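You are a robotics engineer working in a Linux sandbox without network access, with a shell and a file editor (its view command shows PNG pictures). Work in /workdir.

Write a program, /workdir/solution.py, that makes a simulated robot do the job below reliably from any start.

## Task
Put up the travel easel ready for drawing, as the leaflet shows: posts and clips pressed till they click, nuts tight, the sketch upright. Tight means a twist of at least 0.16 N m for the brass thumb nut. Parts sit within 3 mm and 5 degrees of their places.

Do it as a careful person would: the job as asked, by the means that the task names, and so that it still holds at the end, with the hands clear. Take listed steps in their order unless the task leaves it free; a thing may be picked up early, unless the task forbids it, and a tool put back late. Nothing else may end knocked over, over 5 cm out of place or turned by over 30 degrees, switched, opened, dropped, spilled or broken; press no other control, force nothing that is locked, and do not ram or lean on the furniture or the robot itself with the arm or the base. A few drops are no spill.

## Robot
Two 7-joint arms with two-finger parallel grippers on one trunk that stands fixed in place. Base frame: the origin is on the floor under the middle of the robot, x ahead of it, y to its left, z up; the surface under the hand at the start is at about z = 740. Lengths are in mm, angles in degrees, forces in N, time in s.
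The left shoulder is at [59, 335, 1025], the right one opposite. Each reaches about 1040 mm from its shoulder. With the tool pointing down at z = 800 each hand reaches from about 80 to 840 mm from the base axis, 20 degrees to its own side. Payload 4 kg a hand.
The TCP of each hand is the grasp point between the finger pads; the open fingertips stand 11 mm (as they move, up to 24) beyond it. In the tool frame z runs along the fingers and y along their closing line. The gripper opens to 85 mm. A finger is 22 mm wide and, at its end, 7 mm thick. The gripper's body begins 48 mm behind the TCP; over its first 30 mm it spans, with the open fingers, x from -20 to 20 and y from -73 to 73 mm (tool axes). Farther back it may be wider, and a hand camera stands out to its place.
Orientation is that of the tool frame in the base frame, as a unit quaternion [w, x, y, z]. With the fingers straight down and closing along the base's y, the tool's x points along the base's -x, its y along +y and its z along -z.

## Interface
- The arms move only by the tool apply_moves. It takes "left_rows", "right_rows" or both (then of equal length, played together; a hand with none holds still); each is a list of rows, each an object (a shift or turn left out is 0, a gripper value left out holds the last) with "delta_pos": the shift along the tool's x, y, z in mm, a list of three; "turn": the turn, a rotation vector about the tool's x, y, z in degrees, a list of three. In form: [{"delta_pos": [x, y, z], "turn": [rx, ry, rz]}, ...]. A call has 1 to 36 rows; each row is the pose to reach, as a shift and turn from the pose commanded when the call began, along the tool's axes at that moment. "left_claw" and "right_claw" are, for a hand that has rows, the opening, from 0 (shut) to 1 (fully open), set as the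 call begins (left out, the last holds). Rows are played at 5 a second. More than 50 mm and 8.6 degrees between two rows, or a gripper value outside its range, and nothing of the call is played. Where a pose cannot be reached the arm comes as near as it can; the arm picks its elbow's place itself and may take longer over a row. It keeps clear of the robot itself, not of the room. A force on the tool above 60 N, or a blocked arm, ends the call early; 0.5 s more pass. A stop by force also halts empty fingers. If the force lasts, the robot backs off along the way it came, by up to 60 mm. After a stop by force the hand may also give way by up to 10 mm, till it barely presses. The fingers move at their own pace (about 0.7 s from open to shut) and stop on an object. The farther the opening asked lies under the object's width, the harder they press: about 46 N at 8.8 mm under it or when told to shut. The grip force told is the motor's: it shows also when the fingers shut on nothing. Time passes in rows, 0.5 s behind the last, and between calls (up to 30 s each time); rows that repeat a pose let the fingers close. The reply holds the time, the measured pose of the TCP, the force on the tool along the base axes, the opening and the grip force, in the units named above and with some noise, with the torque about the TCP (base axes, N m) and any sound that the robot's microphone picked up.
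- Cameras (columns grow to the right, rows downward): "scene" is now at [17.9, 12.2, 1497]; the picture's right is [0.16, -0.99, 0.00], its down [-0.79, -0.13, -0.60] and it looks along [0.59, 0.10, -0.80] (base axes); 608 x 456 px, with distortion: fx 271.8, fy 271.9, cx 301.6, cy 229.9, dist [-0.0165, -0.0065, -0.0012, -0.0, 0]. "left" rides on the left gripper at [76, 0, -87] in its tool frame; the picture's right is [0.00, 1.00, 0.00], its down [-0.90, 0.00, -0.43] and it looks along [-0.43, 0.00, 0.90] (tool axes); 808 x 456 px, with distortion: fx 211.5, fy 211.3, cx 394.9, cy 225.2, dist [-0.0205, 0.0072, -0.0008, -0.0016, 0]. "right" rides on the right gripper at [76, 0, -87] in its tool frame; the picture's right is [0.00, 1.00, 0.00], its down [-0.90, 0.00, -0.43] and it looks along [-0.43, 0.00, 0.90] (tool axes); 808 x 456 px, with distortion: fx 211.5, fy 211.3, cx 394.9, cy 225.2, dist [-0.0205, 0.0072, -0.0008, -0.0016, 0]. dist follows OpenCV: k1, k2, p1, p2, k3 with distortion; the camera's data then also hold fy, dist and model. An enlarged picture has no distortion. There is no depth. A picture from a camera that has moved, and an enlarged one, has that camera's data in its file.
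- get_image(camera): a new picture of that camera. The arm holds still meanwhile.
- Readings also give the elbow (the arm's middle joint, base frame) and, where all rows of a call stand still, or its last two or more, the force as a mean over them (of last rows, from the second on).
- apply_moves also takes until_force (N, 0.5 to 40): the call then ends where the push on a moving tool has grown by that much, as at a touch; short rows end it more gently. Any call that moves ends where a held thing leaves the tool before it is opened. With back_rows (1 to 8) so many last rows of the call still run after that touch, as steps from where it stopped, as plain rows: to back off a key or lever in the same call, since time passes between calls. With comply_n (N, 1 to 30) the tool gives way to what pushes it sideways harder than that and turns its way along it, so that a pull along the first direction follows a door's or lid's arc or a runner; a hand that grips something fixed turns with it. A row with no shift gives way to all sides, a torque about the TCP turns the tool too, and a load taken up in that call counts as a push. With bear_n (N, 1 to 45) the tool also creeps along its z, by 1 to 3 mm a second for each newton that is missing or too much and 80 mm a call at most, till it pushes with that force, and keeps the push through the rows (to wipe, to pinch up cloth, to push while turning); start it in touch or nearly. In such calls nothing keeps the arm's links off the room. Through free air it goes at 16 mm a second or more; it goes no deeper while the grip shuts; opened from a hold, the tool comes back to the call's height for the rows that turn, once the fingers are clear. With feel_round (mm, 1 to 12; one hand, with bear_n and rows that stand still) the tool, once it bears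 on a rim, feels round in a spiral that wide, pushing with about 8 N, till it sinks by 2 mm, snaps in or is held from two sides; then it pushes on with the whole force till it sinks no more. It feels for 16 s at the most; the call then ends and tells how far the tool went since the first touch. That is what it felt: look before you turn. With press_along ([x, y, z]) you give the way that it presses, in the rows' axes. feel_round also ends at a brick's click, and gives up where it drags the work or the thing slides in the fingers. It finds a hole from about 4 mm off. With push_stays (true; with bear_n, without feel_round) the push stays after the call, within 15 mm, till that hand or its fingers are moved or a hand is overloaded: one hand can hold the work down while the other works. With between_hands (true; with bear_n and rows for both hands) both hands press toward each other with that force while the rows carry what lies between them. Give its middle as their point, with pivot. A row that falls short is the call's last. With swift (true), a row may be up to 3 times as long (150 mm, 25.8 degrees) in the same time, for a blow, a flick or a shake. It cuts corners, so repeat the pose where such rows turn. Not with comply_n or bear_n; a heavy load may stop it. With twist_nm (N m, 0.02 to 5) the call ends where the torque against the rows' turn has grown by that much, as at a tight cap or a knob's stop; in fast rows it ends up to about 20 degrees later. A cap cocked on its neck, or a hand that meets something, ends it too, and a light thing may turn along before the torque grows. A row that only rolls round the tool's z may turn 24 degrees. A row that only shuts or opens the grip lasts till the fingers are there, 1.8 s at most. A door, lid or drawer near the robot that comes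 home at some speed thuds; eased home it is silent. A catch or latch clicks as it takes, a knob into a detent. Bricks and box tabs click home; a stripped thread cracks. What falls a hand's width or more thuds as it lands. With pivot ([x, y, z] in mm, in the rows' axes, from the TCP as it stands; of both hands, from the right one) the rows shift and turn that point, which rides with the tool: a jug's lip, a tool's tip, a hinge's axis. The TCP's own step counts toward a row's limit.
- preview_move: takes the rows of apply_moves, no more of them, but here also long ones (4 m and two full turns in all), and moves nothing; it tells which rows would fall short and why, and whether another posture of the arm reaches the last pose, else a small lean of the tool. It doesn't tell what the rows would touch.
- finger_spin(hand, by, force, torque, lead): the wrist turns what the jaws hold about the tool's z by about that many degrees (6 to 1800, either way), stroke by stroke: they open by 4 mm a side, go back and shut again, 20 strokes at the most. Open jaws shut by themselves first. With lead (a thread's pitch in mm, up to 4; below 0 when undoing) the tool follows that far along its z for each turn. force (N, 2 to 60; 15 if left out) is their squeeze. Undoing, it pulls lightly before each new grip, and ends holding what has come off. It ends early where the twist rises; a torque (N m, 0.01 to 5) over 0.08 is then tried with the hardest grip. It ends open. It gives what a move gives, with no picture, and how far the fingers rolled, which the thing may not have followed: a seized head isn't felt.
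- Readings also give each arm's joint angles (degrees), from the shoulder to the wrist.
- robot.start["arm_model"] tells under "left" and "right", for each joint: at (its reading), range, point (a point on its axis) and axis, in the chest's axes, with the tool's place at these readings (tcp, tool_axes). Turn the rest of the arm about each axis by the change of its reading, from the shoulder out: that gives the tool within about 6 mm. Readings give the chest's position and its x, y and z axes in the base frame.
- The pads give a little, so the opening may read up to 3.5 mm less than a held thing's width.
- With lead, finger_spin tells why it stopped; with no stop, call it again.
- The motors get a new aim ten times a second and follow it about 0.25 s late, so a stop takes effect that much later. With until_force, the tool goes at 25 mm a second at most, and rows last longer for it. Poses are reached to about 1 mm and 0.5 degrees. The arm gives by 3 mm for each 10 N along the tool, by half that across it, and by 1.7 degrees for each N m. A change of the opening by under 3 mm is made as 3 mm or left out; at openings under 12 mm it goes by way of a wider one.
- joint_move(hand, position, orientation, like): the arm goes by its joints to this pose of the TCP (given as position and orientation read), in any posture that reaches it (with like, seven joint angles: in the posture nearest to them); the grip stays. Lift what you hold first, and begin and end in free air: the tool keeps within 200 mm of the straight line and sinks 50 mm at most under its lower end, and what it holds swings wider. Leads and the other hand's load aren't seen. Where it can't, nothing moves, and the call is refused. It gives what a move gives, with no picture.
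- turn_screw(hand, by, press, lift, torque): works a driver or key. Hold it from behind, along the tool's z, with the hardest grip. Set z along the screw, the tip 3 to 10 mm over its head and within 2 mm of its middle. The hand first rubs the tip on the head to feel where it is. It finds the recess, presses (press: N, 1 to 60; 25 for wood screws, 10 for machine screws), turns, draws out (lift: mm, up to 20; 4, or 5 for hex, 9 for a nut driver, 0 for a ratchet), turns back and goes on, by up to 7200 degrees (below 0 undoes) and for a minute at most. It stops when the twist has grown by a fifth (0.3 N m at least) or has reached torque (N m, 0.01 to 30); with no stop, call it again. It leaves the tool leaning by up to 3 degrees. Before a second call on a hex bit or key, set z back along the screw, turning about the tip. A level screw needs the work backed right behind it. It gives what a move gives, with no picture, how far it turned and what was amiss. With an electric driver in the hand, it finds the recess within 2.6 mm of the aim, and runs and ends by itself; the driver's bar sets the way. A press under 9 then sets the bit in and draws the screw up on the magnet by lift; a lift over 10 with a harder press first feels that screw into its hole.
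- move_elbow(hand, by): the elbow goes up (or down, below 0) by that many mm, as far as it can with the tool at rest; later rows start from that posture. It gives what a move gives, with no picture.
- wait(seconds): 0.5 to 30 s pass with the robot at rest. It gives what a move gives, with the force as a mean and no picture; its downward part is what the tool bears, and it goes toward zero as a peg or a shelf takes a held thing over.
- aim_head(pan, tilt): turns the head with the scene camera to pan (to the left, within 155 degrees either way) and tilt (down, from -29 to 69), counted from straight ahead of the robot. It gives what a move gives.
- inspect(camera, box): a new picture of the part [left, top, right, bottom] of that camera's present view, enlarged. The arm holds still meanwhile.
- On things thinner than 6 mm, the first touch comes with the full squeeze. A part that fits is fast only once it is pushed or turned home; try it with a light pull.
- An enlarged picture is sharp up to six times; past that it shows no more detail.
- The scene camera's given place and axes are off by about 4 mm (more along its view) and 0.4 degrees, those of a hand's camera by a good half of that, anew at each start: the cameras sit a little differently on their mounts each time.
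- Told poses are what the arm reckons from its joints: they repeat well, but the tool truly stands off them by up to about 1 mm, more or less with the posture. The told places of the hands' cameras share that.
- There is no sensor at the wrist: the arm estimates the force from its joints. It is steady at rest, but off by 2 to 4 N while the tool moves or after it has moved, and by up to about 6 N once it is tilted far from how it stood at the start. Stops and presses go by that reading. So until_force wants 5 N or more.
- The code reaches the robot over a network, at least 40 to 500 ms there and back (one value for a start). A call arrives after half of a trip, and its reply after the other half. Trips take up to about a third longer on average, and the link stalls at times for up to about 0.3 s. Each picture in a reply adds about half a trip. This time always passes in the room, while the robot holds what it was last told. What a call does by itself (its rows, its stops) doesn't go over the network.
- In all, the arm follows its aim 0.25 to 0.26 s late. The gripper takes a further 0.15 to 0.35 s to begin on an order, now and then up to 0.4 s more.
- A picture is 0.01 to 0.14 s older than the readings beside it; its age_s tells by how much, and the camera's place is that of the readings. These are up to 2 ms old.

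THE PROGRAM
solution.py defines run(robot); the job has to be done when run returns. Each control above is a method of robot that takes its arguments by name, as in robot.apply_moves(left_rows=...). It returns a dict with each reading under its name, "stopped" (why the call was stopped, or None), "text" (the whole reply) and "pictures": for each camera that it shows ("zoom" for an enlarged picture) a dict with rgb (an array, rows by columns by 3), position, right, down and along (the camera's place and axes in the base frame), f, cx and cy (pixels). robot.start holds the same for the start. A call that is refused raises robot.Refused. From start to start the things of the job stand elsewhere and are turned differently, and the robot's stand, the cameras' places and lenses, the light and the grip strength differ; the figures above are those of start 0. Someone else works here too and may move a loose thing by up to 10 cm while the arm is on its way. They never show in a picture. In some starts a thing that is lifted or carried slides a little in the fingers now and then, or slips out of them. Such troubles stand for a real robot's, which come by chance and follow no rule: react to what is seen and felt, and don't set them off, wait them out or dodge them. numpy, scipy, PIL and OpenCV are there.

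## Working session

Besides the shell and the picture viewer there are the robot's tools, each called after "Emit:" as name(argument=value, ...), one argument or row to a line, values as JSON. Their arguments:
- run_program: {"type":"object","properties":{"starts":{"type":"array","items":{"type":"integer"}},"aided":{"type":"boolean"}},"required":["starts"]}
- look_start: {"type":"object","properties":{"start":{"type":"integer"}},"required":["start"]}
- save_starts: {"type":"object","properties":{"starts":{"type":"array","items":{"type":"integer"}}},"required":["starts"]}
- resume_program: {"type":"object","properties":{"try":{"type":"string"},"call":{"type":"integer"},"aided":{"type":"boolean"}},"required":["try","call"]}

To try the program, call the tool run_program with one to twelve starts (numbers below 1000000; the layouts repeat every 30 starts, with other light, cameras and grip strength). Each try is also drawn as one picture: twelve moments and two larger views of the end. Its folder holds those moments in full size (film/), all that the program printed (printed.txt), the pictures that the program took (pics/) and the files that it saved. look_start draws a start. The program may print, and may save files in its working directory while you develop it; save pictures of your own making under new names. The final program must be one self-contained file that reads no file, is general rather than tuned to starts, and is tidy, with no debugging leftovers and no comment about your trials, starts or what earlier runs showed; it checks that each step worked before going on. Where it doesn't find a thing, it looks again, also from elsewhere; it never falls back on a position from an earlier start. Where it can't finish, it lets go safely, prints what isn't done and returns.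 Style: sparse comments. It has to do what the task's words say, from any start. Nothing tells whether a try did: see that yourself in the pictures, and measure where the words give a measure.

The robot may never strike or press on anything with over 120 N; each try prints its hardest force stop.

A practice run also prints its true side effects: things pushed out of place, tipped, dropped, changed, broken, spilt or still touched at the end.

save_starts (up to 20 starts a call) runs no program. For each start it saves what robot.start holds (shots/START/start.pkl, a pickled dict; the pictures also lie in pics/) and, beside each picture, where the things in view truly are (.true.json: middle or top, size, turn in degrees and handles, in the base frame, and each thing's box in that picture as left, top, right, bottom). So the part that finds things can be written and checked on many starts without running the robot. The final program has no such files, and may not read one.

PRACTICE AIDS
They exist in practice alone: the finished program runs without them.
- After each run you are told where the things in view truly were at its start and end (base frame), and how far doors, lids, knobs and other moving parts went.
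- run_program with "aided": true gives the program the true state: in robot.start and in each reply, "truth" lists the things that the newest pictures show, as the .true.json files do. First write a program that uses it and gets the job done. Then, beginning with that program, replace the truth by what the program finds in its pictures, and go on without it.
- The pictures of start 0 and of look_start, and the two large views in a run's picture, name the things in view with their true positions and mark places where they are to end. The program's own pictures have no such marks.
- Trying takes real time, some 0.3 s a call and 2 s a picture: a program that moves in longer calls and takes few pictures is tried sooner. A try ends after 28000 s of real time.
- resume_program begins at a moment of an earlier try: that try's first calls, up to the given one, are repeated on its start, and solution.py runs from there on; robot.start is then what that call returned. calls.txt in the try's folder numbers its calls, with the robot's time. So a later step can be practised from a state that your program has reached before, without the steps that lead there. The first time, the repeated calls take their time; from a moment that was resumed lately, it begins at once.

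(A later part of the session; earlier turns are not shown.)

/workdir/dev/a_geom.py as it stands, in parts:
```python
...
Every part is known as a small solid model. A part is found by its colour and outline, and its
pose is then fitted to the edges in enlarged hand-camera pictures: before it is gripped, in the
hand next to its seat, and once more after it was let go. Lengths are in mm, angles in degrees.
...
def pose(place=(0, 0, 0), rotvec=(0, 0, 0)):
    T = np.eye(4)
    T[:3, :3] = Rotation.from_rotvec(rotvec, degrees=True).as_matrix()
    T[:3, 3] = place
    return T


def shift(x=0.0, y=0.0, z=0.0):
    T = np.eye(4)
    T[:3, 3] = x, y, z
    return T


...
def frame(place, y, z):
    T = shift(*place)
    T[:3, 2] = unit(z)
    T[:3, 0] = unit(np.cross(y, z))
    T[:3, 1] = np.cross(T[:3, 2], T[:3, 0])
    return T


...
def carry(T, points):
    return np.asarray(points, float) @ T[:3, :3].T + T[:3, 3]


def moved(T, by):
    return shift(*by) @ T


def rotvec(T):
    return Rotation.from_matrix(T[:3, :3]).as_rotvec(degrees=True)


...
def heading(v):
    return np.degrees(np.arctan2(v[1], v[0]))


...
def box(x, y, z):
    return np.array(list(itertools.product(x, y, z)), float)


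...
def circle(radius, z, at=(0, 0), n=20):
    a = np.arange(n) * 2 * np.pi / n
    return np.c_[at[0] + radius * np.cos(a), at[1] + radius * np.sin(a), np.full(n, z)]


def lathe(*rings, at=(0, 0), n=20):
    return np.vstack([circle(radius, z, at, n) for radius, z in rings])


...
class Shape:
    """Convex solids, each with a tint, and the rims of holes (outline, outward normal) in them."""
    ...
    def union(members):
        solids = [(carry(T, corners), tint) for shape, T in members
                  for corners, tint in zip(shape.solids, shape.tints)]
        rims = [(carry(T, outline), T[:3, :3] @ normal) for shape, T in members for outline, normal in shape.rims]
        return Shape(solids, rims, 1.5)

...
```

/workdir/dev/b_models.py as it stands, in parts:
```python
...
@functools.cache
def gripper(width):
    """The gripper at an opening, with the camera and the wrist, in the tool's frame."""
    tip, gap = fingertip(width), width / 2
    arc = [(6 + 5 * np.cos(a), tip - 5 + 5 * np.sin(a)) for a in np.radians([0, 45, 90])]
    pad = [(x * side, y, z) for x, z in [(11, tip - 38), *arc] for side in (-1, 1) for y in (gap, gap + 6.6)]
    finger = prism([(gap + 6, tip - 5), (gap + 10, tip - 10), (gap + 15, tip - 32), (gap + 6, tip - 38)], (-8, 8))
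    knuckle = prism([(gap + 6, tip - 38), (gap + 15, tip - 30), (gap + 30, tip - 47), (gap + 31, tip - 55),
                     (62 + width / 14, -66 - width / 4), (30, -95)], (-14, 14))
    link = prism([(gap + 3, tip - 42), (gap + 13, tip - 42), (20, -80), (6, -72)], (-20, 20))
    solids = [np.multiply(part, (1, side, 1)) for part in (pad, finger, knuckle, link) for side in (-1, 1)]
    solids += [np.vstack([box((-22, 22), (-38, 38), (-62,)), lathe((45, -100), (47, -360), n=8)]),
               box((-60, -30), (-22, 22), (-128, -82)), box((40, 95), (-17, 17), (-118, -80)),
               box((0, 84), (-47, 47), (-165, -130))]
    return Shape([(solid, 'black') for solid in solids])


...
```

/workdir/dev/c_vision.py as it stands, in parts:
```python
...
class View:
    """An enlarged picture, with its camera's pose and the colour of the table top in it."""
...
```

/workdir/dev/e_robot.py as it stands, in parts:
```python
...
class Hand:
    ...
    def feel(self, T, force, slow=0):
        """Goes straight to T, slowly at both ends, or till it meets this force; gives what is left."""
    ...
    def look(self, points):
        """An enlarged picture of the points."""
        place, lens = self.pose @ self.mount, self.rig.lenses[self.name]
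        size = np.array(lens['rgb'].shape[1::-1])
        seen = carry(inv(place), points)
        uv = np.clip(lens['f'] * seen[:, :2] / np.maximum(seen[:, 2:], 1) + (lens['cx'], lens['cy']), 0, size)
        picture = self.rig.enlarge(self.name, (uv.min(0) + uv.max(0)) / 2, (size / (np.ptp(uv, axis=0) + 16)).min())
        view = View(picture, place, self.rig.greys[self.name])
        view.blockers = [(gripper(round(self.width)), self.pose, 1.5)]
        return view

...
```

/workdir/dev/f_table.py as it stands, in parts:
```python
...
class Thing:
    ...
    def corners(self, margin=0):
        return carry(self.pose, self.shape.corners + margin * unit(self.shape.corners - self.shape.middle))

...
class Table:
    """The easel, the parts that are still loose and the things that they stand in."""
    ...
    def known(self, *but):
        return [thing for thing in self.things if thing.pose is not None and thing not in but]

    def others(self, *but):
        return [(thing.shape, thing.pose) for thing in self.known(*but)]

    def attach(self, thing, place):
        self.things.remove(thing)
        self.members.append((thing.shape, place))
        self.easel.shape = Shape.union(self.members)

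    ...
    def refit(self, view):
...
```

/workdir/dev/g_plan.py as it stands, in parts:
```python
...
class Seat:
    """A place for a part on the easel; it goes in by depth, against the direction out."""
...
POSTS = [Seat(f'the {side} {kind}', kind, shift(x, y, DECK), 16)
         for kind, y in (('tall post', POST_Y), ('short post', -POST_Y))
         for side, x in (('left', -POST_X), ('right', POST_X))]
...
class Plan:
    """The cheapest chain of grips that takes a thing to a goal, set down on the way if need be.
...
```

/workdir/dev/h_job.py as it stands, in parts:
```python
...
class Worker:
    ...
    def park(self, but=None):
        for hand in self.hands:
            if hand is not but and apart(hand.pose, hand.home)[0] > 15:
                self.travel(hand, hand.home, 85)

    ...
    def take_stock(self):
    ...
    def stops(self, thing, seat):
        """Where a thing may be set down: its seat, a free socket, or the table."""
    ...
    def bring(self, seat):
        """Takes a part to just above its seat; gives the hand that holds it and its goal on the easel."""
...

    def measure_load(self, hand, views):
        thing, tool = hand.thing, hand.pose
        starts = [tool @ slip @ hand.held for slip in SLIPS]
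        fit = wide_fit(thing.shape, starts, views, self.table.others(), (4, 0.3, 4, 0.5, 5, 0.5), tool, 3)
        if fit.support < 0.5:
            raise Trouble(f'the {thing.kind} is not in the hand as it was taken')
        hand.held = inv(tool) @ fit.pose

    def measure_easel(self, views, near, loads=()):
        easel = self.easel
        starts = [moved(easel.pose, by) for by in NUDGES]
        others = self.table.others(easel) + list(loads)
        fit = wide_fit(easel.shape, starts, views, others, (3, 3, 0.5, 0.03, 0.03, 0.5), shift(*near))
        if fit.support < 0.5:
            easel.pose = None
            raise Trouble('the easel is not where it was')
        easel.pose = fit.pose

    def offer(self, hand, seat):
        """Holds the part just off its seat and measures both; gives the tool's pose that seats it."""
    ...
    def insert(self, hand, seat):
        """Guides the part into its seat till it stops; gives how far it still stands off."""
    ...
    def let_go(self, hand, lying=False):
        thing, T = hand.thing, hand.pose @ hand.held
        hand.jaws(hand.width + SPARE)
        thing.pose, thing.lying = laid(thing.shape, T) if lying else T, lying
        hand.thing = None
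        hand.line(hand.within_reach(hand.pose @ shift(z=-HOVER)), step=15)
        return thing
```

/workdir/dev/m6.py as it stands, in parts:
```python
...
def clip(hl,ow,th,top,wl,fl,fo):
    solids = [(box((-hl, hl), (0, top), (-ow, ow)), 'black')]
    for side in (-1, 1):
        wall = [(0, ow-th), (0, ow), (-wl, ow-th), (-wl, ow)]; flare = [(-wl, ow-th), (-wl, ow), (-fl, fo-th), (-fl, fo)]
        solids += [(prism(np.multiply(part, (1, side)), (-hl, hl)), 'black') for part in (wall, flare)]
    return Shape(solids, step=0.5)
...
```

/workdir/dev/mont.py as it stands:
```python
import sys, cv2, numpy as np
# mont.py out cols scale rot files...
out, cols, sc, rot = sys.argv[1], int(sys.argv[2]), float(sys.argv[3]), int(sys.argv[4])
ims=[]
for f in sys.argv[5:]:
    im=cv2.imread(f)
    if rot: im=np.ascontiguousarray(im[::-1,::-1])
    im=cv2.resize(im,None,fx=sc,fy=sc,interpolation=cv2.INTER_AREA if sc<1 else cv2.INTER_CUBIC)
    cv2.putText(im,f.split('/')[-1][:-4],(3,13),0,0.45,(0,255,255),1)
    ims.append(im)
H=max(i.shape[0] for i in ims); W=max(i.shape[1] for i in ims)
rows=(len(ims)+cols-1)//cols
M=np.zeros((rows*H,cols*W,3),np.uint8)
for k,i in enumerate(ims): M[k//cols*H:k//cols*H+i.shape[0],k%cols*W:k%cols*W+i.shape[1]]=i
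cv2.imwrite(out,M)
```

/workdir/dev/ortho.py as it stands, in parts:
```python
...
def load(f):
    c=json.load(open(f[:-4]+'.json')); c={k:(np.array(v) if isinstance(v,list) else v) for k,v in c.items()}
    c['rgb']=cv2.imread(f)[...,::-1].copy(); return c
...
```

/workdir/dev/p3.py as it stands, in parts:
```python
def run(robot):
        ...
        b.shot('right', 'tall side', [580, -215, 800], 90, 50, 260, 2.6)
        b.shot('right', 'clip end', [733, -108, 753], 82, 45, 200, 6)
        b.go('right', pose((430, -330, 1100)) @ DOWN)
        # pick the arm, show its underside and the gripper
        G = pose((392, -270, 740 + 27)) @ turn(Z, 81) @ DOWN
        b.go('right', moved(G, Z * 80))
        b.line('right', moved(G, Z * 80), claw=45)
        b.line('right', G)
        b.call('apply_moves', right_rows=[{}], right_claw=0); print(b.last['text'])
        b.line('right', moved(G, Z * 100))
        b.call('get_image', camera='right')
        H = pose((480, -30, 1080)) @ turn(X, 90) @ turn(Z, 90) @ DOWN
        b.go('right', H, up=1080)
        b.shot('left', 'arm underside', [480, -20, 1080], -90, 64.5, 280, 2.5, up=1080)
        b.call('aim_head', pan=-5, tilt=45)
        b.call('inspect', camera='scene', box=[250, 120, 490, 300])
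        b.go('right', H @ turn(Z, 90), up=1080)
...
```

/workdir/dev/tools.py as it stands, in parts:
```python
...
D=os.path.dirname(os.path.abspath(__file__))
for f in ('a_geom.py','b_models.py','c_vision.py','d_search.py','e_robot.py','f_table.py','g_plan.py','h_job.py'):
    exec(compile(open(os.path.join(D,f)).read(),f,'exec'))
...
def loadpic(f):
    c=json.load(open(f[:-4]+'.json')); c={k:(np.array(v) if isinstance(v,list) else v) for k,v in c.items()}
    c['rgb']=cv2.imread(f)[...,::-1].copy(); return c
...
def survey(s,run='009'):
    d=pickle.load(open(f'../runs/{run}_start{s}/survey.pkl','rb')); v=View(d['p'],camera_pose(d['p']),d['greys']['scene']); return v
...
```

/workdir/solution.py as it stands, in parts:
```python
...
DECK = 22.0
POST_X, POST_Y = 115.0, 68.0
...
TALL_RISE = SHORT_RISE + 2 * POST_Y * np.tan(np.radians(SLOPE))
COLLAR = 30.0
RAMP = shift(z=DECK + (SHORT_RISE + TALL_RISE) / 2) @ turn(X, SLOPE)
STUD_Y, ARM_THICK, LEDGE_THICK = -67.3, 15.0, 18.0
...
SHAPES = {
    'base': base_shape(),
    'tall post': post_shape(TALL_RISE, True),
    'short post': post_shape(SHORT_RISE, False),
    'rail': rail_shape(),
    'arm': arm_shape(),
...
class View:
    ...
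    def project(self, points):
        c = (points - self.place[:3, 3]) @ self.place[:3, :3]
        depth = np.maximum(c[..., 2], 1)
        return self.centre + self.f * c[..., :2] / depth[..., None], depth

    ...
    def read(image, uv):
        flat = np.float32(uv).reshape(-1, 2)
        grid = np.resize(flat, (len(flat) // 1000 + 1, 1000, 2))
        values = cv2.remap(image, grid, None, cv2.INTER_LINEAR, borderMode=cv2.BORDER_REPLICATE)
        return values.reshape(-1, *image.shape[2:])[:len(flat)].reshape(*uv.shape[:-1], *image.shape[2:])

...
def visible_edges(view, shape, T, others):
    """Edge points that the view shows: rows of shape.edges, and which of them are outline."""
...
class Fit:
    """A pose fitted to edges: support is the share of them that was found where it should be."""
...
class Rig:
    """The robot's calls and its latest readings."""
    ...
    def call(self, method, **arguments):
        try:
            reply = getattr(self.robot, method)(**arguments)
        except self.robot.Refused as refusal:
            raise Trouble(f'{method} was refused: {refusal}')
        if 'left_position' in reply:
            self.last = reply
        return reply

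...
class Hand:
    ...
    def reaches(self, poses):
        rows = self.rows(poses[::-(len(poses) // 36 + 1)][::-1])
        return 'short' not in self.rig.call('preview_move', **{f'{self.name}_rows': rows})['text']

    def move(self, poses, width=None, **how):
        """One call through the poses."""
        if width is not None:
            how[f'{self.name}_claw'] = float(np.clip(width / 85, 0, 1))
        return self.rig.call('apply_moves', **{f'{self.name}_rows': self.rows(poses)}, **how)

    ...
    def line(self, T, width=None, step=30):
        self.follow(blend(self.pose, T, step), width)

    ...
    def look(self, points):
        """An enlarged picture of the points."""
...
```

View /tmp/a.png

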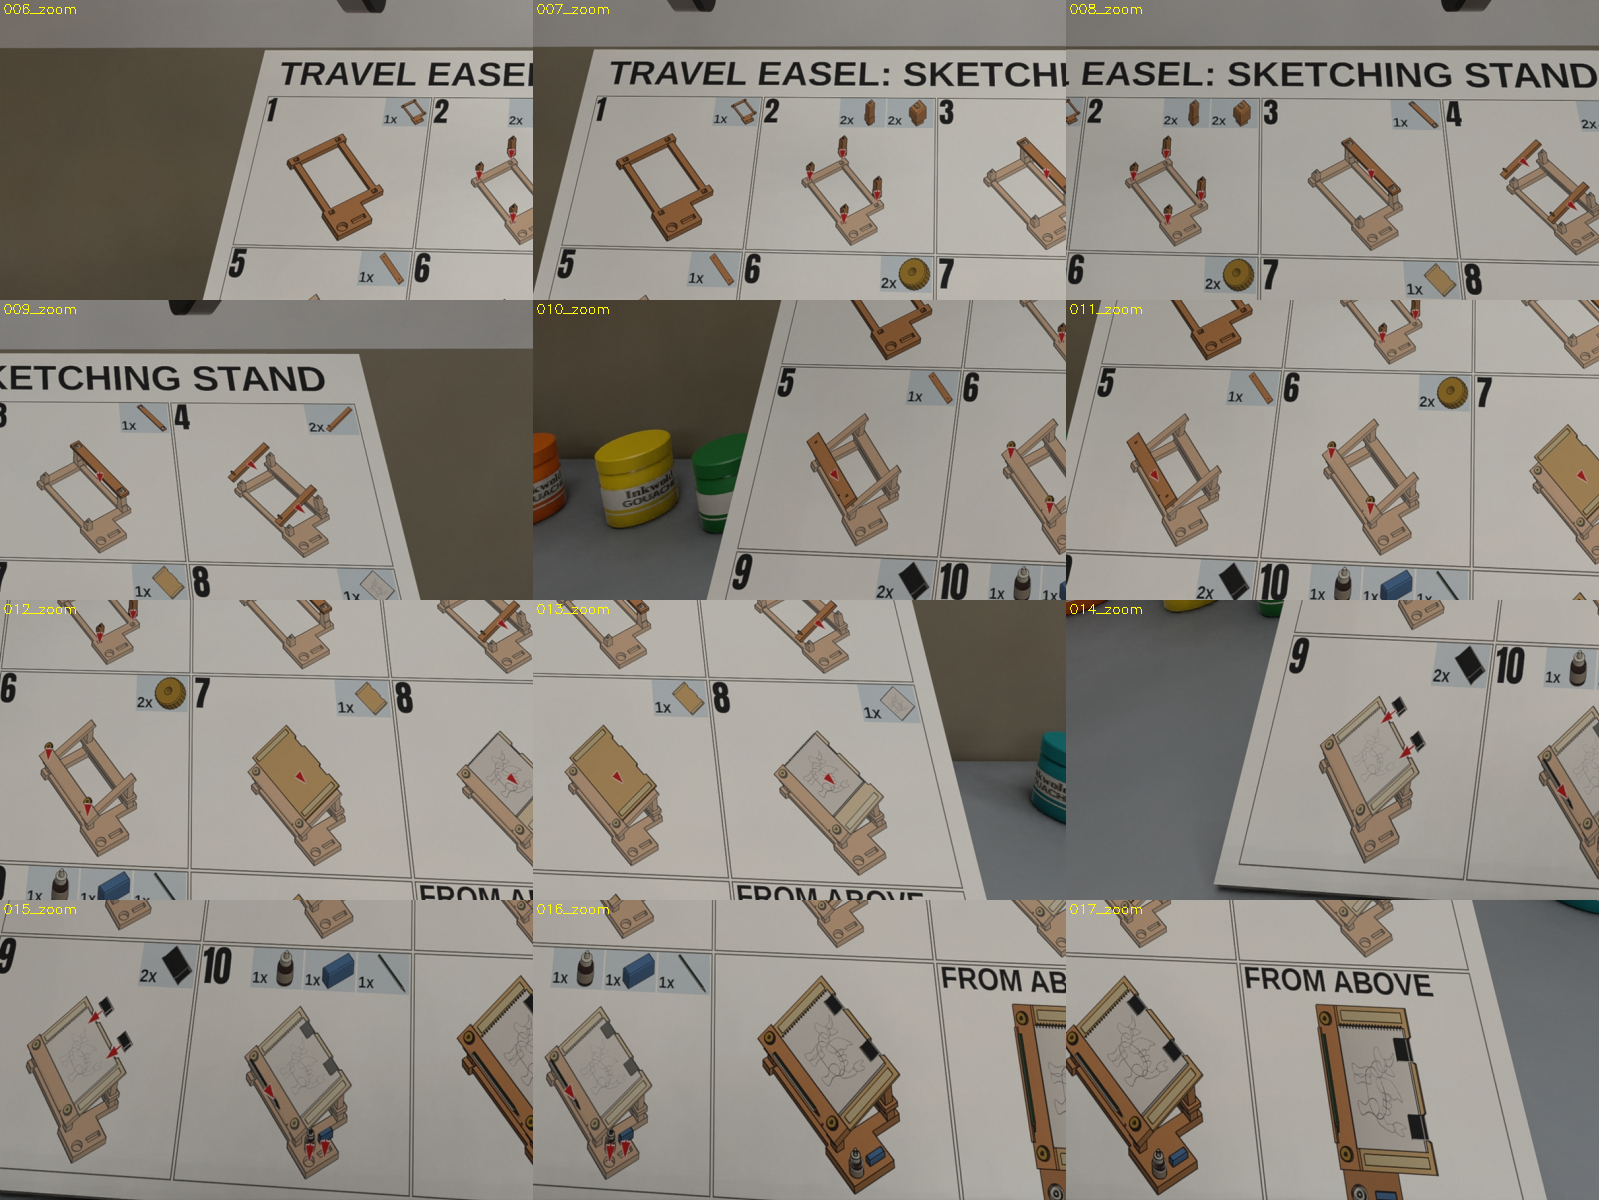

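```bash
cd /workdir/dev
cat > i_steps.py <<'E'


# ---------------------------------------------------------------- the leaflet's steps

SIDES = (('left', -1), ('right', 1))
STEPS = [
    *POSTS,
    Seat('the rail', 'rail', shift(0, POST_Y, DECK + COLLAR), TALL_RISE + 11 - COLLAR),
    *(Seat(f'the {side} arm', 'arm', RAMP @ shift(x * POST_X), 10) for side, x in SIDES),
    Seat('the ledge', 'ledge', RAMP @ shift(0, STUD_Y, ARM_THICK), 29),
    *(Seat(f'the {side} nut', 'nut', RAMP @ shift(x * POST_X, STUD_Y, ARM_THICK + LEDGE_THICK), 11)
      for side, x in SIDES),
]


class Builder(Worker):
    """Fits the parts to the easel."""

    def press(self, hand, way, force):
        along = (hand.pose[:3, :3].T @ way).tolist()
        return hand.move([hand.pose] * 8, bear_n=force, press_along=along)

    def fit_post(self, hand, seat):
        self.insert(hand, seat)
        before = hand.pose
        reply = self.press(hand, -Z, 45)
        if 'click' not in reply['text']:
            print('no click')

    def fit_plain(self, hand, seat):
        left = self.insert(hand, seat)

    def fit_nut(self, hand, seat):
        tool, out = self.offer(hand, seat)
        hand.line(moved(tool, out * (seat.depth + 4)))
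        hand.feel(moved(tool, out * (seat.depth - 6)), 6, slow=10)
        for _ in range(4):
            reply = self.rig.call('finger_spin', hand=hand.name, by=1800, lead=1, torque=0.22)
            print(reply['text'][-600:])
            if reply['stopped']:
                break

    def put(self, seat):
        hand, seat = self.bring(seat)
        kind = seat.kind.split()[-1]
        getattr(self, f'fit_{kind}', self.fit_plain)(hand, seat)
        thing = self.let_go(hand)
        self.check(hand, thing, seat)
        self.table.attach(thing, seat.place)

    def check(self, hand, thing, seat):
        home = self.easel.pose @ seat.place
        thing.pose = home
        views = [hand.look(thing.corners(30))]
        self.measure_easel(views, home[:3, 3])
        home = self.easel.pose @ seat.place
        fit = Fit(thing.shape, home, views, self.table.others(thing), (1, 1, 4, 2, 2, 2), home)
        return fit


def run(robot):
    builder = Builder(robot)
    builder.take_stock()
    for seat in STEPS:
        builder.put(seat)
    builder.park()
E
cat > z_trace.py <<'E'


# ---------------------------------------------------------------- DEV TRACE (not in the final program)
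import pickle, base64, time, traceback, os, sys, zlib
np.set_printoptions(precision=1, suppress=True, linewidth=200)
_L = dict(n=0, pic=0, f=None, views=[], fits=[], t0=time.time(), step='')
def log(*a):
    if _L['f'] is None: _L['f'] = open('log.txt', 'w')
    print(*a, file=_L['f'], flush=True)
def _p(T): return f"{np.round(T[:3,3],1)} r{np.round(rotvec(T),1)}"
_call = Rig.call
def _traced_call(self, method, **a):
    _L['n'] += 1
    try:
        r = _call(self, method, **a)
    except Trouble as e:
        _L['n'] -= 1
        log('   refused', method, e); raise
    if method != 'inspect':
        opts = {k: (len(v) if 'rows' in k else np.round(v, 2).tolist() if not isinstance(v, str) else v) for k, v in a.items()}
        s = f"   #{_L['n']} {method} {opts}"
        side = a.get('hand') or ('left' if 'left_rows' in a else 'right' if 'right_rows' in a else None)
        if side and 'left_position' in r:
            s += f" t{r['time_s']:.0f} p{r[side+'_position']} F{r[side+'_wrist_force']} w{r[side+'_width']} g{r[side+'_gripper_force']} j7 {r[side+'_joint angles'][6]}"
        if r.get('stopped'): s += f" STOP {r['stopped']}"
        extra = [l for l in r['text'].splitlines() if not l.startswith(('time_s', 'left_', 'right_', 'chest', 'head pan'))]
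        if extra and not (method == 'preview_move' and 'short' not in r['text']): s += ' | ' + ' / '.join(extra)[:420]
        log(s)
    return r
Rig.call = _traced_call
def _overlay(view, items, name):
    im = np.clip(view.image * 140, 0, 255).astype('u1')[..., ::-1].copy()
    for k, (sh, T) in enumerate(items):
        rows, outl, _ = visible_edges(view, sh, T, [(s, t, 0) for j, (s, t) in enumerate(items) if j != k])
        for p, o in zip(view.project(carry(T, rows[:, :3]))[0], outl):
            cv2.circle(im, tuple((p * 16).astype(int)), 10, (0, 255, 0) if o else (255, 0, 255), -1, cv2.LINE_AA, 4)
    cv2.imwrite(f"v{_L['n']:04d}_{name.replace(' ', '_')}.jpg", im, [cv2.IMWRITE_JPEG_QUALITY, 88])
_look = Hand.look
def _traced_look(self, *a, **k):
    v = _look(self, *a, **k); _L['views'].append((v, _L['n'])); return v
Hand.look = _traced_look
_fit = Fit.__init__
def _traced_fit(self, shape, *a, **k):
    _fit(self, shape, *a, **k); self.shape = shape; _L['fits'].append(self)
Fit.__init__ = _traced_fit
def _state(w):
    t = w.table
    kinds = {id(s): k for k, s in SHAPES.items()}
    return dict(things=[(x.kind, x.pose, x.lying, t.things.index(x.carrier) if x.carrier in t.things else None, x.slot) for x in t.things],
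                members=[(kinds[id(s)], T) for s, T in t.members], spots=t.seen_spots, head=w.head_error, greys=w.rig.greys,
                lenses={n: dict(f=p['f'], cx=p['cx'], cy=p['cy'], shape=p['rgb'].shape) for n, p in w.rig.lenses.items()},
                last={k: v for k, v in w.rig.last.items() if k not in ('pictures', 'text', 'truth')}, n=_L['n'],
                hands=[(h.mount, t.things.index(h.thing) if h.thing in t.things else None, h.held) for h in w.hands])
def _restore(w, s):
    t = w.table
    t.things = [Thing(k) for k, *_ in s['things']]
    for x, (k, T, lying, c, slot) in zip(t.things, s['things']):
        x.pose, x.lying, x.carrier, x.slot = T, lying, None if c is None else t.things[c], slot
    t.easel = w.easel = t.things[0]
    t.members = [(SHAPES[k], T) for k, T in s['members']]
    if len(t.members) > 1: t.easel.shape = Shape.union(t.members)
    t.seen_spots, w.head_error = s['spots'], s['head']
    for h, (m, k, held) in zip(w.hands, s['hands']):
        h.mount, h.thing, h.held = m, None if k is None else t.things[k], held
def _dump(w, name):
    items = w.table.others() + [(h.thing.shape, h.pose @ h.held) for h in w.hands if h.thing and h.held is not None]
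    for v, n in _L['views']:
        keep, _L['n'] = _L['n'], n
        _overlay(v, items, name); _L['n'] = keep
    _L['views'] = []
def _wrap(cls, name, after=None):
    f = getattr(cls, name)
    def g(self, *a, **k):
        what = ' '.join(str(getattr(x, 'name', None) or getattr(x, 'kind', '')) for x in a)
        log(f"> {name} {what}")
        _L['fits'] = []
        try:
            r = f(self, *a, **k)
        except Trouble as e:
            log(f"! {name}: {e}"); _dump(self, 'fail_' + name); raise
        finally:
            if name in ('measure_load', 'measure_easel', 'check', 'locate', 'verify'):
                log('     fits', [(round(x.support, 2), round(x.tint, 2)) for x in _L['fits']][:14])
        if after: after(self, r, *a)
        return r
    setattr(cls, name, g)
_line = Hand.feel
def _traced_feel(self, *a, **k):
    if _L['views']: _dump(_L['w'], 'pre')
    r = _line(self, *a, **k); log(f'     feel left {r:.1f}'); return r
Hand.feel = _traced_feel
def _after_load(w, r, hand, *a): log('     held', _p(hand.held))
def _after_easel(w, r, *a): log('     easel', _p(w.easel.pose)); _dump(w, 'easel')
def _after_take(w, r, hand, *a): log('     took', r, _p(hand.held) if hand.thing else ''); _dump(w, 'take')
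def _after_check(w, r, *a):
    if hasattr(r, 'change'): log('     check', np.round(r.change, 1), round(r.support, 2), round(r.tint, 2))
    _dump(w, 'check')
for _n, _a in dict(take=_after_take, measure_load=_after_load, measure_easel=_after_easel, insert=None, lay_down=None, let_go=None,
                   find_lost=None, check=_after_check, put=None).items():
    if hasattr(Builder, _n): _wrap(Builder, _n, _a)
_plan = Plan.__init__
def _traced_plan(self, *a, **k):
    t = time.time(); _plan(self, *a, **k)
    log(f"   plan {self.thing.kind} at {np.round(self.thing.pose[:3,3])} cost {self.cost:.1f} {time.time()-t:.1f}s", [(int(s), int(e), 'LR'[h], int(self.grips.leans[g]), round(float(self.costs[s, h, g]), 1), round(float(self.costs[e, h, g]), 1)) for s, e, h, g in self.legs])
Plan.__init__ = _traced_plan
_init, _stock, _put = Builder.__init__, Builder.take_stock, Builder.put
class _Done(BaseException): pass
def _traced_init(self, robot):
    _L['w'] = self
    if not RESUME: return _init(self, robot)
    s = pickle.loads(zlib.decompress(base64.b64decode(RESUME)))
    def rig_init(rig, robot):
        rig.robot, rig.last, rig.greys = robot, s['last'], s['greys']
        rig.lenses = {n: dict(p, rgb=np.zeros(p['shape'], 'u1')) for n, p in s['lenses'].items()}
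    Rig.__init__ = rig_init
    _init(self, robot); _restore(self, s); _L['n'] = s['n']
def _traced_stock(self):
    if not RESUME:
        _stock(self); _dump(self, 'stock')
        log('missing', [x.kind for x in self.table.things if x.pose is None])
        for x in self.table.known(): log('  ', x.kind, np.round(carry(x.pose, x.shape.middle)), round(heading(x.pose[:3, 0])))
def _traced_put(self, seat, *a, **k):
    k0 = [s.name for s in STEPS].index(seat.name)
    if k0 < FIRST: return
    if not os.path.exists(f'state{k0}.pkl'): pickle.dump(_state(self), open(f'state{k0}.pkl', 'wb'))
    if k0 >= UNTIL: raise _Done()
    log(f"=== step {k0} {seat.name} call {_L['n']} real {time.time()-_L['t0']:.0f}")
    return _put(self, seat, *a, **k)
Builder.__init__, Builder.take_stock, Builder.put = _traced_init, _traced_stock, _traced_put
_run = run
def run(robot):
    try:
        _run(robot)
    except _Done:
        pass
    except Exception:
        print(traceback.format_exc()[-900:]); log(traceback.format_exc())
    w = _L['w']
    pickle.dump(_state(w), open('state_end.pkl', 'wb'))
    if not os.path.exists(f'state{len(w.table.members)-1}.pkl') and not any(h.thing for h in w.hands):
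        pickle.dump(_state(w), open(f'state{len(w.table.members)-1}.pkl', 'wb'))
    print(f"on easel: {len(w.table.members)-1}, calls {_L['n']}, real {time.time()-_L['t0']:.0f} s")
E
cat > build.py <<'E'
"""build.py final | dev [until] [run_dir first]"""
import sys, os, pickle, base64, zlib, glob
D=os.path.dirname(os.path.abspath(__file__))
src=''.join(open(f).read() for f in sorted(glob.glob(D+'/[a-j]_*.py')))
if sys.argv[1]!='final':
    until=int(sys.argv[2]) if len(sys.argv)>2 else 99
    resume,first='',0
    if len(sys.argv)>3:
        first=int(sys.argv[4]); raw=open(f'{D}/../runs/{sys.argv[3]}/state{first}.pkl','rb').read()
        resume=base64.b64encode(zlib.compress(raw)).decode(); print('resume', sys.argv[3], 'call', pickle.loads(raw)['n'])
    src+=f"\nUNTIL, FIRST, RESUME = {until}, {first}, {resume!r}\n"+open(D+'/z_trace.py').read()
    if os.path.exists(D+'/y_extra.py'): src+=open(D+'/y_extra.py').read()
compile(src,'solution.py','exec')
open(D+'/../solution.py','w').write(src); print(len(src.splitlines()),'lines')
E
sed -i "s/for f in ('a_geom.py'.*/for f in sorted(os.path.basename(x) for x in glob.glob(D+'\/[a-j]_*.py')):/" tools.py
python3 build.py dev 4
cat > t4.py <<'E'
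from tools import *
import time
# offline planning check on survey detections
class FakeRig:
    last={'chest position':[0,0,1025]}
s=int(sys.argv[1]); v=survey(s); t=Table(); t0=time.time(); t.find_lost(v); print('find',round(time.time()-t0),[x.kind for x in t.things if x.pose is None])
w=Builder.__new__(Builder); w.rig=FakeRig(); w.hands=[Hand(w.rig,n) for n in ('left','right')]; w.table=t; w.easel=t.easel; w.banned=[]
t.refit(v)
for seat in STEPS:
    t0=time.time()
    plans=[Plan(w.hands,t,th,w.stops(th,seat),[],seat.kind=='nut') for th in t.known() if th.kind==seat.kind]
    p=min(plans,key=lambda p:p.cost)
    print(seat.name,round(p.cost,1),f'{time.time()-t0:.1f}s',[(int(a),int(b),'LR'[h],int(p.grips.leans[g]),round(float(p.costs[a,h,g]),1),round(float(p.costs[b,h,g]),1)) for a,b,h,g in p.legs])
    t.attach(p.thing,seat.place)
E
python3 t4.py 1
```

```text
1590 lines
find 26 []
the left tall post 0.5 0.9s [(0, 1, 'L', 15, 0.4, 0.1)]
the right tall post 0.5 0.1s [(0, 1, 'R', 15, 0.1, 0.4)]
the left short post 2.2 0.3s [(0, 1, 'R', 60, 0.7, 1.4)]
the right short post 7.5 0.3s [(0, 263, 'R', 90, 0.2, 0.2), (263, 1, 'R', 45, 1.1, 2.4)]
the rail 0.4 0.2s [(0, 2, 'L', 15, 0.2, 0.2)]
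the left arm 0.8 0.2s [(0, 1, 'R', 15, 0.2, 0.6)]
the right arm 0.2 0.2s [(0, 1, 'R', 0, 0.0, 0.2)]
the ledge 0.9 0.3s [(0, 1, 'L', 0, 0.6, 0.2)]
the left nut 0.2 0.4s [(0, 7, 'R', 0, 0.0, 0.2)]
the right nut 0.2 0.4s [(0, 4, 'L', 0, 0.0, 0.2)]
```

Emit:
run_program(
  starts=[1],
)

```text
start 1: the program ran to its end; ended at 56 s after 22 calls; force stops 0; side effects: none; picture: runs/010_start1/film.png
truly, at the start (base frame, mm): travel easel base middle [650.0, 108.0, 751.0], turned -83.0 degrees; easel cross rail middle [629.0, 322.0, 746.0], turned 0.0 degrees; sloping easel arm middle [654.0, -96.0, 762.0], turned -91.0 degrees; sloping easel arm middle [615.0, -354.0, 762.0], turned -157.0 degrees; easel ledge middle [714.0, 399.0, 752.0], turned -5.0 degrees; notched plywood board middle [597.0, 537.0, 824.0], turned -8.0 degrees; spiral drawing pad middle [588.0, 483.0, 820.0], turned -8.0 degrees; green drafting pencil middle [495.0, 162.0, 756.0], turned -104.0 degrees; blue gum eraser middle [441.0, -288.0, 753.0], turned -151.0 degrees; sealed sepia bottle middle [448.0, -159.0, 776.0], turned -24.0 degrees; short easel post middle [428.0, -8.0, 750.0], turned -45.0 degrees; short easel post middle [503.0, -298.0, 750.0], turned -118.0 degrees; tall easel post middle [608.0, -179.0, 804.0], turned -14.0 degrees; tall easel post middle [654.0, -191.0, 804.0], turned -104.0 degrees; brass thumb nut middle [497.0, -69.0, 746.0], turned -153.0 degrees; brass thumb nut middle [426.0, -85.0, 746.0], turned -165.0 degrees
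truly, at the end (base frame, mm): travel easel base middle [650.0, 108.0, 751.0], turned -83.0 degrees; easel cross rail middle [629.0, 322.0, 746.0], turned 0.0 degrees; sloping easel arm middle [654.0, -96.0, 762.0], turned -91.0 degrees; sloping easel arm middle [615.0, -354.0, 762.0], turned -157.0 degrees; easel ledge middle [714.0, 399.0, 752.0], turned -5.0 degrees; notched plywood board middle [597.0, 537.0, 824.0], turned -8.0 degrees; spiral drawing pad middle [588.0, 483.0, 820.0], turned -8.0 degrees; green drafting pencil middle [495.0, 162.0, 756.0], turned -104.0 degrees; blue gum eraser middle [441.0, -288.0, 753.0], turned -151.0 degrees; sealed sepia bottle middle [448.0, -159.0, 776.0], turned -24.0 degrees; short easel post middle [428.0, -8.0, 750.0], turned -45.0 degrees; short easel post middle [503.0, -298.0, 750.0], turned -118.0 degrees; tall easel post middle [608.0, -179.0, 804.0], turned -14.0 degrees; tall easel post middle [654.0, -191.0, 804.0], turned -104.0 degrees; brass thumb nut middle [497.0, -69.0, 746.0], turned -153.0 degrees; brass thumb nut middle [426.0, -85.0, 746.0], turned -165.0 degrees
Traceback (most recent call last):
  File "solution.py", line 1581, in run
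    _run(robot)
    ~~~~^^^^^^^
  File "solution.py", line 1445, in run
    builder.put(seat)
    ~~~~~~~~~~~^^^^^^
  File "solution.py", line 1576, in _traced_put
    return _put(self, seat, *a, **k)
  File "solution.py", line 1526, in g
    r = f(self, *a, **k)
  File "solution.py", line 1424, in put
    hand, seat = self.bring(seat)
                 ~~~~~~~~~~^^^^^^
  File "solution.py", line 1272, in bring
    if not self.take(hand, chosen, plan.grips.poses[grip], plan.grips.widths[grip]):
           ~~~~~~~~~^^^^^^^^^^^^^^^^^^^^^^^^^^^^^^^^^^^^^^^^^^^^^^^^^^^^^^^^^^^^^^^
  File "solution.py", line 1526, in g
    r = f(self, *a, **k)
  File "solution.py", line 1295, in take
    raise Trouble(f'the {thing.kind} is not where it was')
<run_path>.Trouble: the tall post is not where it was

on easel: 0, calls 22, real 54 s
```

```bash
cd /workdir/runs/010_start1; cat log.txt; ls *.jpg; python3 ../../dev/mont.py /tmp/a.png 2 1 0 v*.jpg
```

```text
   #3 preview_move {'left_rows': 27}
   #4 apply_moves {'left_rows': 21, 'left_claw': 1.0} t6 p[256.5, 506.4, 1087.3] F[1.5, -0.7, 1.5] w85.2 g0.2 j7 60.5 | left joints allow a turn about the tool's z of: [120.0, -240.0]
   #5 apply_moves {'left_rows': 8, 'left_claw': 1.0} t9 p[210.2, 600.6, 1050.3] F[0.6, 0.3, 1.4] w85.2 g0.1 j7 42.1 | left joints allow a turn about the tool's z of: [130.0, -210.0]
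   #6 preview_move {'right_rows': 28}
   #7 apply_moves {'right_rows': 21, 'right_claw': 1.0} t14 p[281.4, -509.8, 1049.9] F[1.3, 1.0, 1.1] w85.2 g0.0 j7 74.5 | right joints allow a turn about the tool's z of: [250.0, -100.0]
   #8 apply_moves {'right_rows': 9, 'right_claw': 1.0} t17 p[209.5, -600.3, 1050.1] F[0.6, 0.7, 1.3] w85.2 g0.1 j7 40.7 | right joints allow a turn about the tool's z of: [210.0, -130.0]
   #9 aim_head {'pan': 4, 'tilt': 53}
   #16 preview_move {'left_rows': 21}
   #17 apply_moves {'left_rows': 21, 'left_claw': 1.0} t49 p[649.8, 100.1, 958.2] F[-0.3, -0.5, -0.6] w85.2 g0.1 j7 82.8 | left joints allow a turn about the tool's z of: [130.0, -280.0]
   #18 apply_moves {'left_rows': 2, 'left_claw': 1.0} t51 p[649.8, 100.5, 961.2] F[-0.1, -0.7, -1.0] w85.2 g0.1 j7 82.6 | left joints allow a turn about the tool's z of: [130.0, -280.0]
missing []
   base [649. 101. 753.] -83
   leaflet [895.   5. 877.] -90
   rack [594. 501. 752.] -7
   board [598. 531. 822.] -8
   pad [590. 478. 818.] -8
   holder [ 632. -193.  751.] -14
   tall post [ 608. -186.  804.] -16
   tall post [ 656. -198.  804.] -105
   cradle [496. 160. 748.] -103
   pencil [495. 155. 755.] -103
   ledge [713. 392. 752.] -5
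   rail [629. 315. 746.] 0
   arm [ 617. -362.  762.] -157
   arm [ 655. -103.  762.] -91
   bottle [ 448. -166.  776.] 152
   eraser [ 441. -296.  753.] -64
   nut [497. -76. 746.] 56
   nut [426. -91. 746.] -136
   short post [427. -14. 750.] 174
   short post [ 504. -306.  750.] 81
   clip [ 703. -397.  753.] 83
   clip [ 742. -294.  753.] -96
=== step 0 the left tall post call 19 real 51
> put the left tall post
   plan tall post at [ 608. -187.  761.] cost 0.5 0.1s [(0, 1, 'L', 15, 0.4, 0.1)]
   plan tall post at [ 656. -199.  761.] cost 2.5 0.1s [(0, 14, 'R', 0, 0.0, 0.0), (14, 1, 'L', 0, 0.0, 0.0)]
> take left tall post  
   #20 preview_move {'left_rows': 13}
   #21 apply_moves {'left_rows': 14, 'left_claw': 1.0} t55 p[586.0, -179.5, 905.8] F[0.1, -0.1, 1.0] w85.2 g0.0 j7 -27.1 | left joints allow a turn about the tool's z of: [220.0, -160.0]
! take: the tall post is not where it was
! put: the tall post is not where it was
Traceback (most recent call last):
  File "solution.py", line 1581, in run
    _run(robot)
    ~~~~^^^^^^^
  File "solution.py", line 1445, in run
    builder.put(seat)
    ~~~~~~~~~~~^^^^^^
  File "solution.py", line 1576, in _traced_put
    return _put(self, seat, *a, **k)
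  File "solution.py", line 1526, in g
    r = f(self, *a, **k)
  File "solution.py", line 1424, in put
    hand, seat = self.bring(seat)
                 ~~~~~~~~~~^^^^^^
  File "solution.py", line 1272, in bring
    if not self.take(hand, chosen, plan.grips.poses[grip], plan.grips.widths[grip]):
           ~~~~~~~~~^^^^^^^^^^^^^^^^^^^^^^^^^^^^^^^^^^^^^^^^^^^^^^^^^^^^^^^^^^^^^^^
  File "solution.py", line 1526, in g
    r = f(self, *a, **k)
  File "solution.py", line 1295, in take
    raise Trouble(f'the {thing.kind} is not where it was')
<run_path>.Trouble: the tall post is not where it was

v0001_stock.jpg
v0002_stock.jpg
v0019_stock.jpg
v0022_fail_take.jpg
```

View /tmp/a.png

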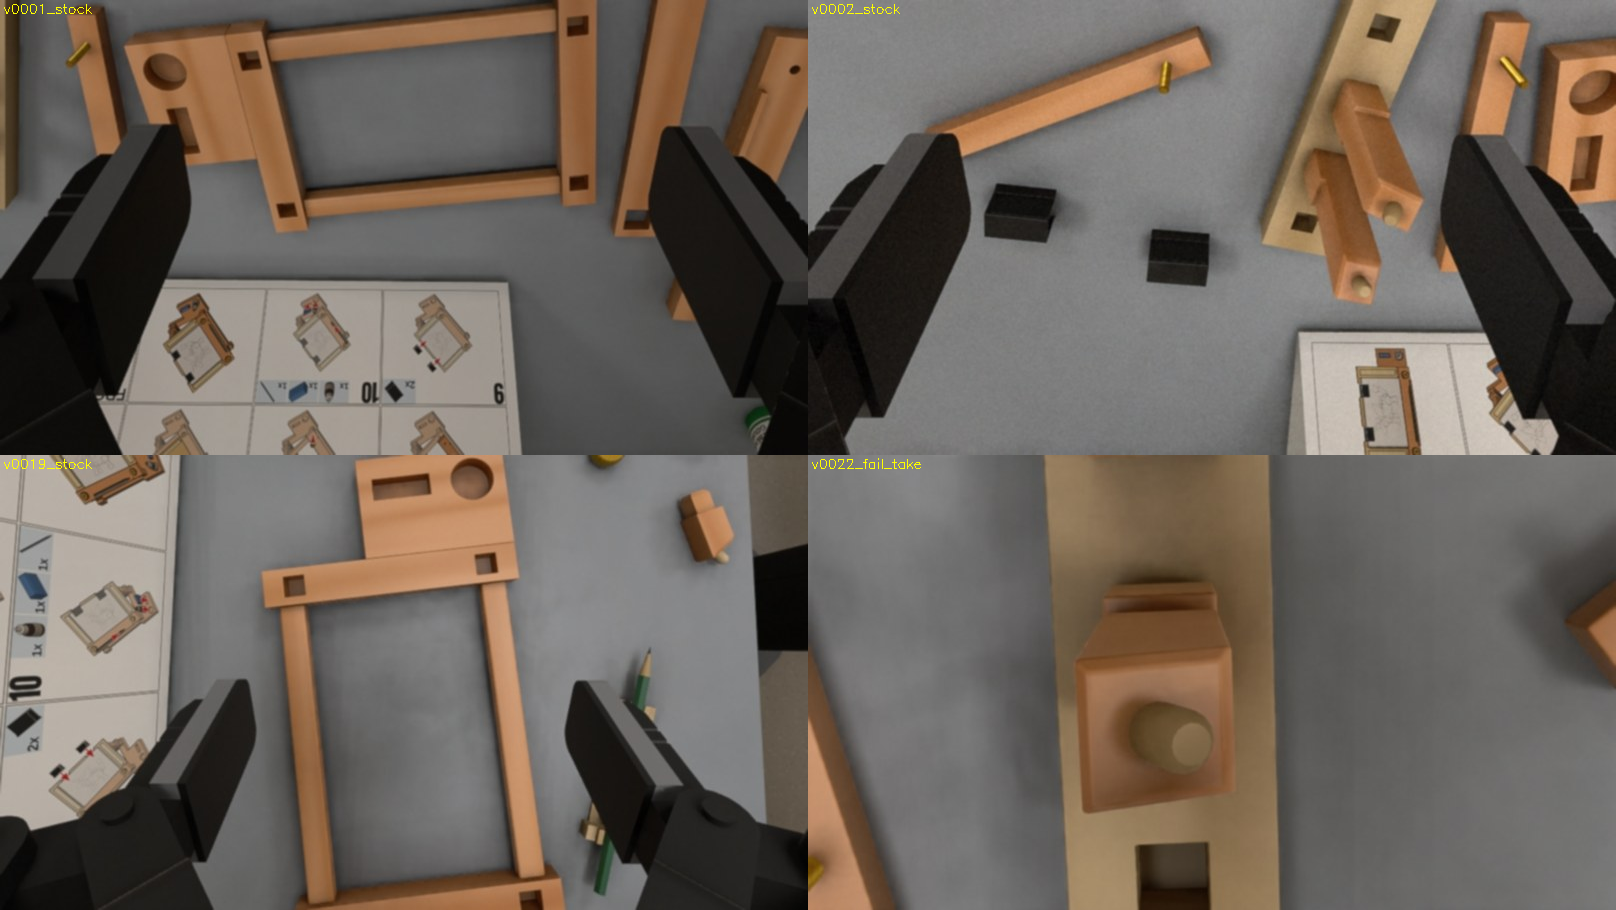

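```bash
cd /workdir/dev; python3 - <<'E'
import re
s=open('b_models.py').read()
s=s.replace('''def gripper(width):
    """The gripper at an opening, with the camera and the wrist, in the tool's frame."""''','''def gripper(width, body=True):
    """The fingers at an opening, with or without the camera and the wrist, in the tool's frame."""''')
s=s.replace('''    solids += [np.vstack([box((-22, 22), (-38, 38), (-62,)), lathe((45, -100), (47, -360), n=8)]),
               box((-60, -30), (-22, 22), (-128, -82)), box((40, 95), (-17, 17), (-118, -80)),
               box((0, 84), (-47, 47), (-165, -130))]
''','''    if body:
        solids += [np.vstack([box((-22, 22), (-38, 38), (-62,)), lathe((45, -100), (47, -360), n=8)]),
                   box((-60, -30), (-22, 22), (-128, -82)), box((40, 95), (-17, 17), (-118, -80)),
                   box((0, 84), (-47, 47), (-165, -130))]
''')
open('b_models.py','w').write(s)
s=open('e_robot.py').read()
s=s.replace("[(gripper(round(self.width)), self.pose, 1.5)]","[(gripper(round(self.width), False), self.pose, 1.5)]")
open('e_robot.py','w').write(s)
s=open('z_trace.py').read()
s=s.replace("""    v = _look(self, *a, **k); _L['views'].append((v, _L['n'])); return v""","""    v = _look(self, *a, **k); _L['views'].append((v, _L['n']))
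    if hasattr(_L['w'], 'table'): pickle.dump(dict(_state(_L['w']), hand=self.name, place=v.place), open(f"look{_L['n']}.pkl", 'wb'))
    return v""")
s=s.replace("""l.startswith(('time_s', 'left_', 'right_', 'chest', 'head pan'))""","""l.startswith(('time_s', 'left_', 'right_', 'chest', 'head pan', 'left joints', 'right joints'))""")
s=s.replace("""        _L['fits'] = []
        try:""","""        if name != 'put': _L['fits'] = []
        try:""")
s=s.replace("""('measure_load', 'measure_easel', 'check', 'locate', 'verify')""","""('measure_load', 'measure_easel', 'check', 'locate', 'verify', 'take')""")
s=s.replace("tuple((p * 16).astype(int)), 10,","tuple((p * 16).astype(int)), 14,")
open('z_trace.py','w').write(s)
E
cat >> tools.py <<'E'
_tr=open(os.path.join(D,'z_trace.py')).read()
exec(_tr[_tr.index('def _restore'):_tr.index('def _dump')])
def worker(s):
    w=Builder.__new__(Builder); rig=w.rig=Rig.__new__(Rig); rig.last,rig.greys=s['last'],s['greys']
    w.hands=[Hand(rig,n) for n in ('left','right')]; w.table=Table(); w.banned=[]; _restore(w,s); return w
def at(run,n):
    s=pickle.load(open(f'{D}/../runs/{run}/look{n}.pkl','rb')); w=worker(s); hand=w.hands[s['hand']=='right']
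    v=View(loadpic(f'{D}/../runs/{run}/pics/{n:03d}_zoom.png'),s['place'],s['greys'][s['hand']])
    v.blockers=[(gripper(round(hand.width),False),hand.pose,1.5)]
    return w,hand,v
E
python3 build.py dev 4
```

```text
1593 lines
```

Emit:
run_program(
  starts=[1],
)

```text
start 1: the program ran to its end; ended at 60 s after 22 calls; force stops 0; side effects: none; picture: runs/011_start1/film.png
truly, at the start (base frame, mm): travel easel base middle [650.0, 108.0, 751.0], turned -83.0 degrees; easel cross rail middle [629.0, 322.0, 746.0], turned 0.0 degrees; sloping easel arm middle [654.0, -96.0, 762.0], turned -91.0 degrees; sloping easel arm middle [615.0, -354.0, 762.0], turned -157.0 degrees; easel ledge middle [714.0, 399.0, 752.0], turned -5.0 degrees; notched plywood board middle [597.0, 537.0, 824.0], turned -8.0 degrees; spiral drawing pad middle [588.0, 483.0, 820.0], turned -8.0 degrees; green drafting pencil middle [495.0, 162.0, 756.0], turned -104.0 degrees; blue gum eraser middle [441.0, -288.0, 753.0], turned -151.0 degrees; sealed sepia bottle middle [448.0, -159.0, 776.0], turned -24.0 degrees; short easel post middle [428.0, -8.0, 750.0], turned -45.0 degrees; short easel post middle [503.0, -298.0, 750.0], turned -118.0 degrees; tall easel post middle [608.0, -179.0, 804.0], turned -14.0 degrees; tall easel post middle [654.0, -191.0, 804.0], turned -104.0 degrees; brass thumb nut middle [497.0, -69.0, 746.0], turned -153.0 degrees; brass thumb nut middle [426.0, -85.0, 746.0], turned -165.0 degrees
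truly, at the end (base frame, mm): travel easel base middle [650.0, 108.0, 751.0], turned -83.0 degrees; easel cross rail middle [629.0, 322.0, 746.0], turned 0.0 degrees; sloping easel arm middle [654.0, -96.0, 762.0], turned -91.0 degrees; sloping easel arm middle [615.0, -354.0, 762.0], turned -157.0 degrees; easel ledge middle [714.0, 399.0, 752.0], turned -5.0 degrees; notched plywood board middle [597.0, 537.0, 824.0], turned -8.0 degrees; spiral drawing pad middle [588.0, 483.0, 820.0], turned -8.0 degrees; green drafting pencil middle [495.0, 162.0, 756.0], turned -104.0 degrees; blue gum eraser middle [441.0, -288.0, 753.0], turned -151.0 degrees; sealed sepia bottle middle [448.0, -159.0, 776.0], turned -24.0 degrees; short easel post middle [428.0, -8.0, 750.0], turned -45.0 degrees; short easel post middle [503.0, -298.0, 750.0], turned -118.0 degrees; tall easel post middle [608.0, -179.0, 804.0], turned -14.0 degrees; tall easel post middle [654.0, -191.0, 804.0], turned -104.0 degrees; brass thumb nut middle [497.0, -69.0, 746.0], turned -153.0 degrees; brass thumb nut middle [426.0, -85.0, 746.0], turned -165.0 degrees
Traceback (most recent call last):
  File "solution.py", line 1584, in run
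    _run(robot)
    ~~~~^^^^^^^
  File "solution.py", line 1446, in run
    builder.put(seat)
    ~~~~~~~~~~~^^^^^^
  File "solution.py", line 1579, in _traced_put
    return _put(self, seat, *a, **k)
  File "solution.py", line 1529, in g
    r = f(self, *a, **k)
  File "solution.py", line 1425, in put
    hand, seat = self.bring(seat)
                 ~~~~~~~~~~^^^^^^
  File "solution.py", line 1273, in bring
    if not self.take(hand, chosen, plan.grips.poses[grip], plan.grips.widths[grip]):
           ~~~~~~~~~^^^^^^^^^^^^^^^^^^^^^^^^^^^^^^^^^^^^^^^^^^^^^^^^^^^^^^^^^^^^^^^
  File "solution.py", line 1529, in g
    r = f(self, *a, **k)
  File "solution.py", line 1296, in take
    raise Trouble(f'the {thing.kind} is not where it was')
<run_path>.Trouble: the tall post is not where it was

on easel: 0, calls 22, real 62 s
```

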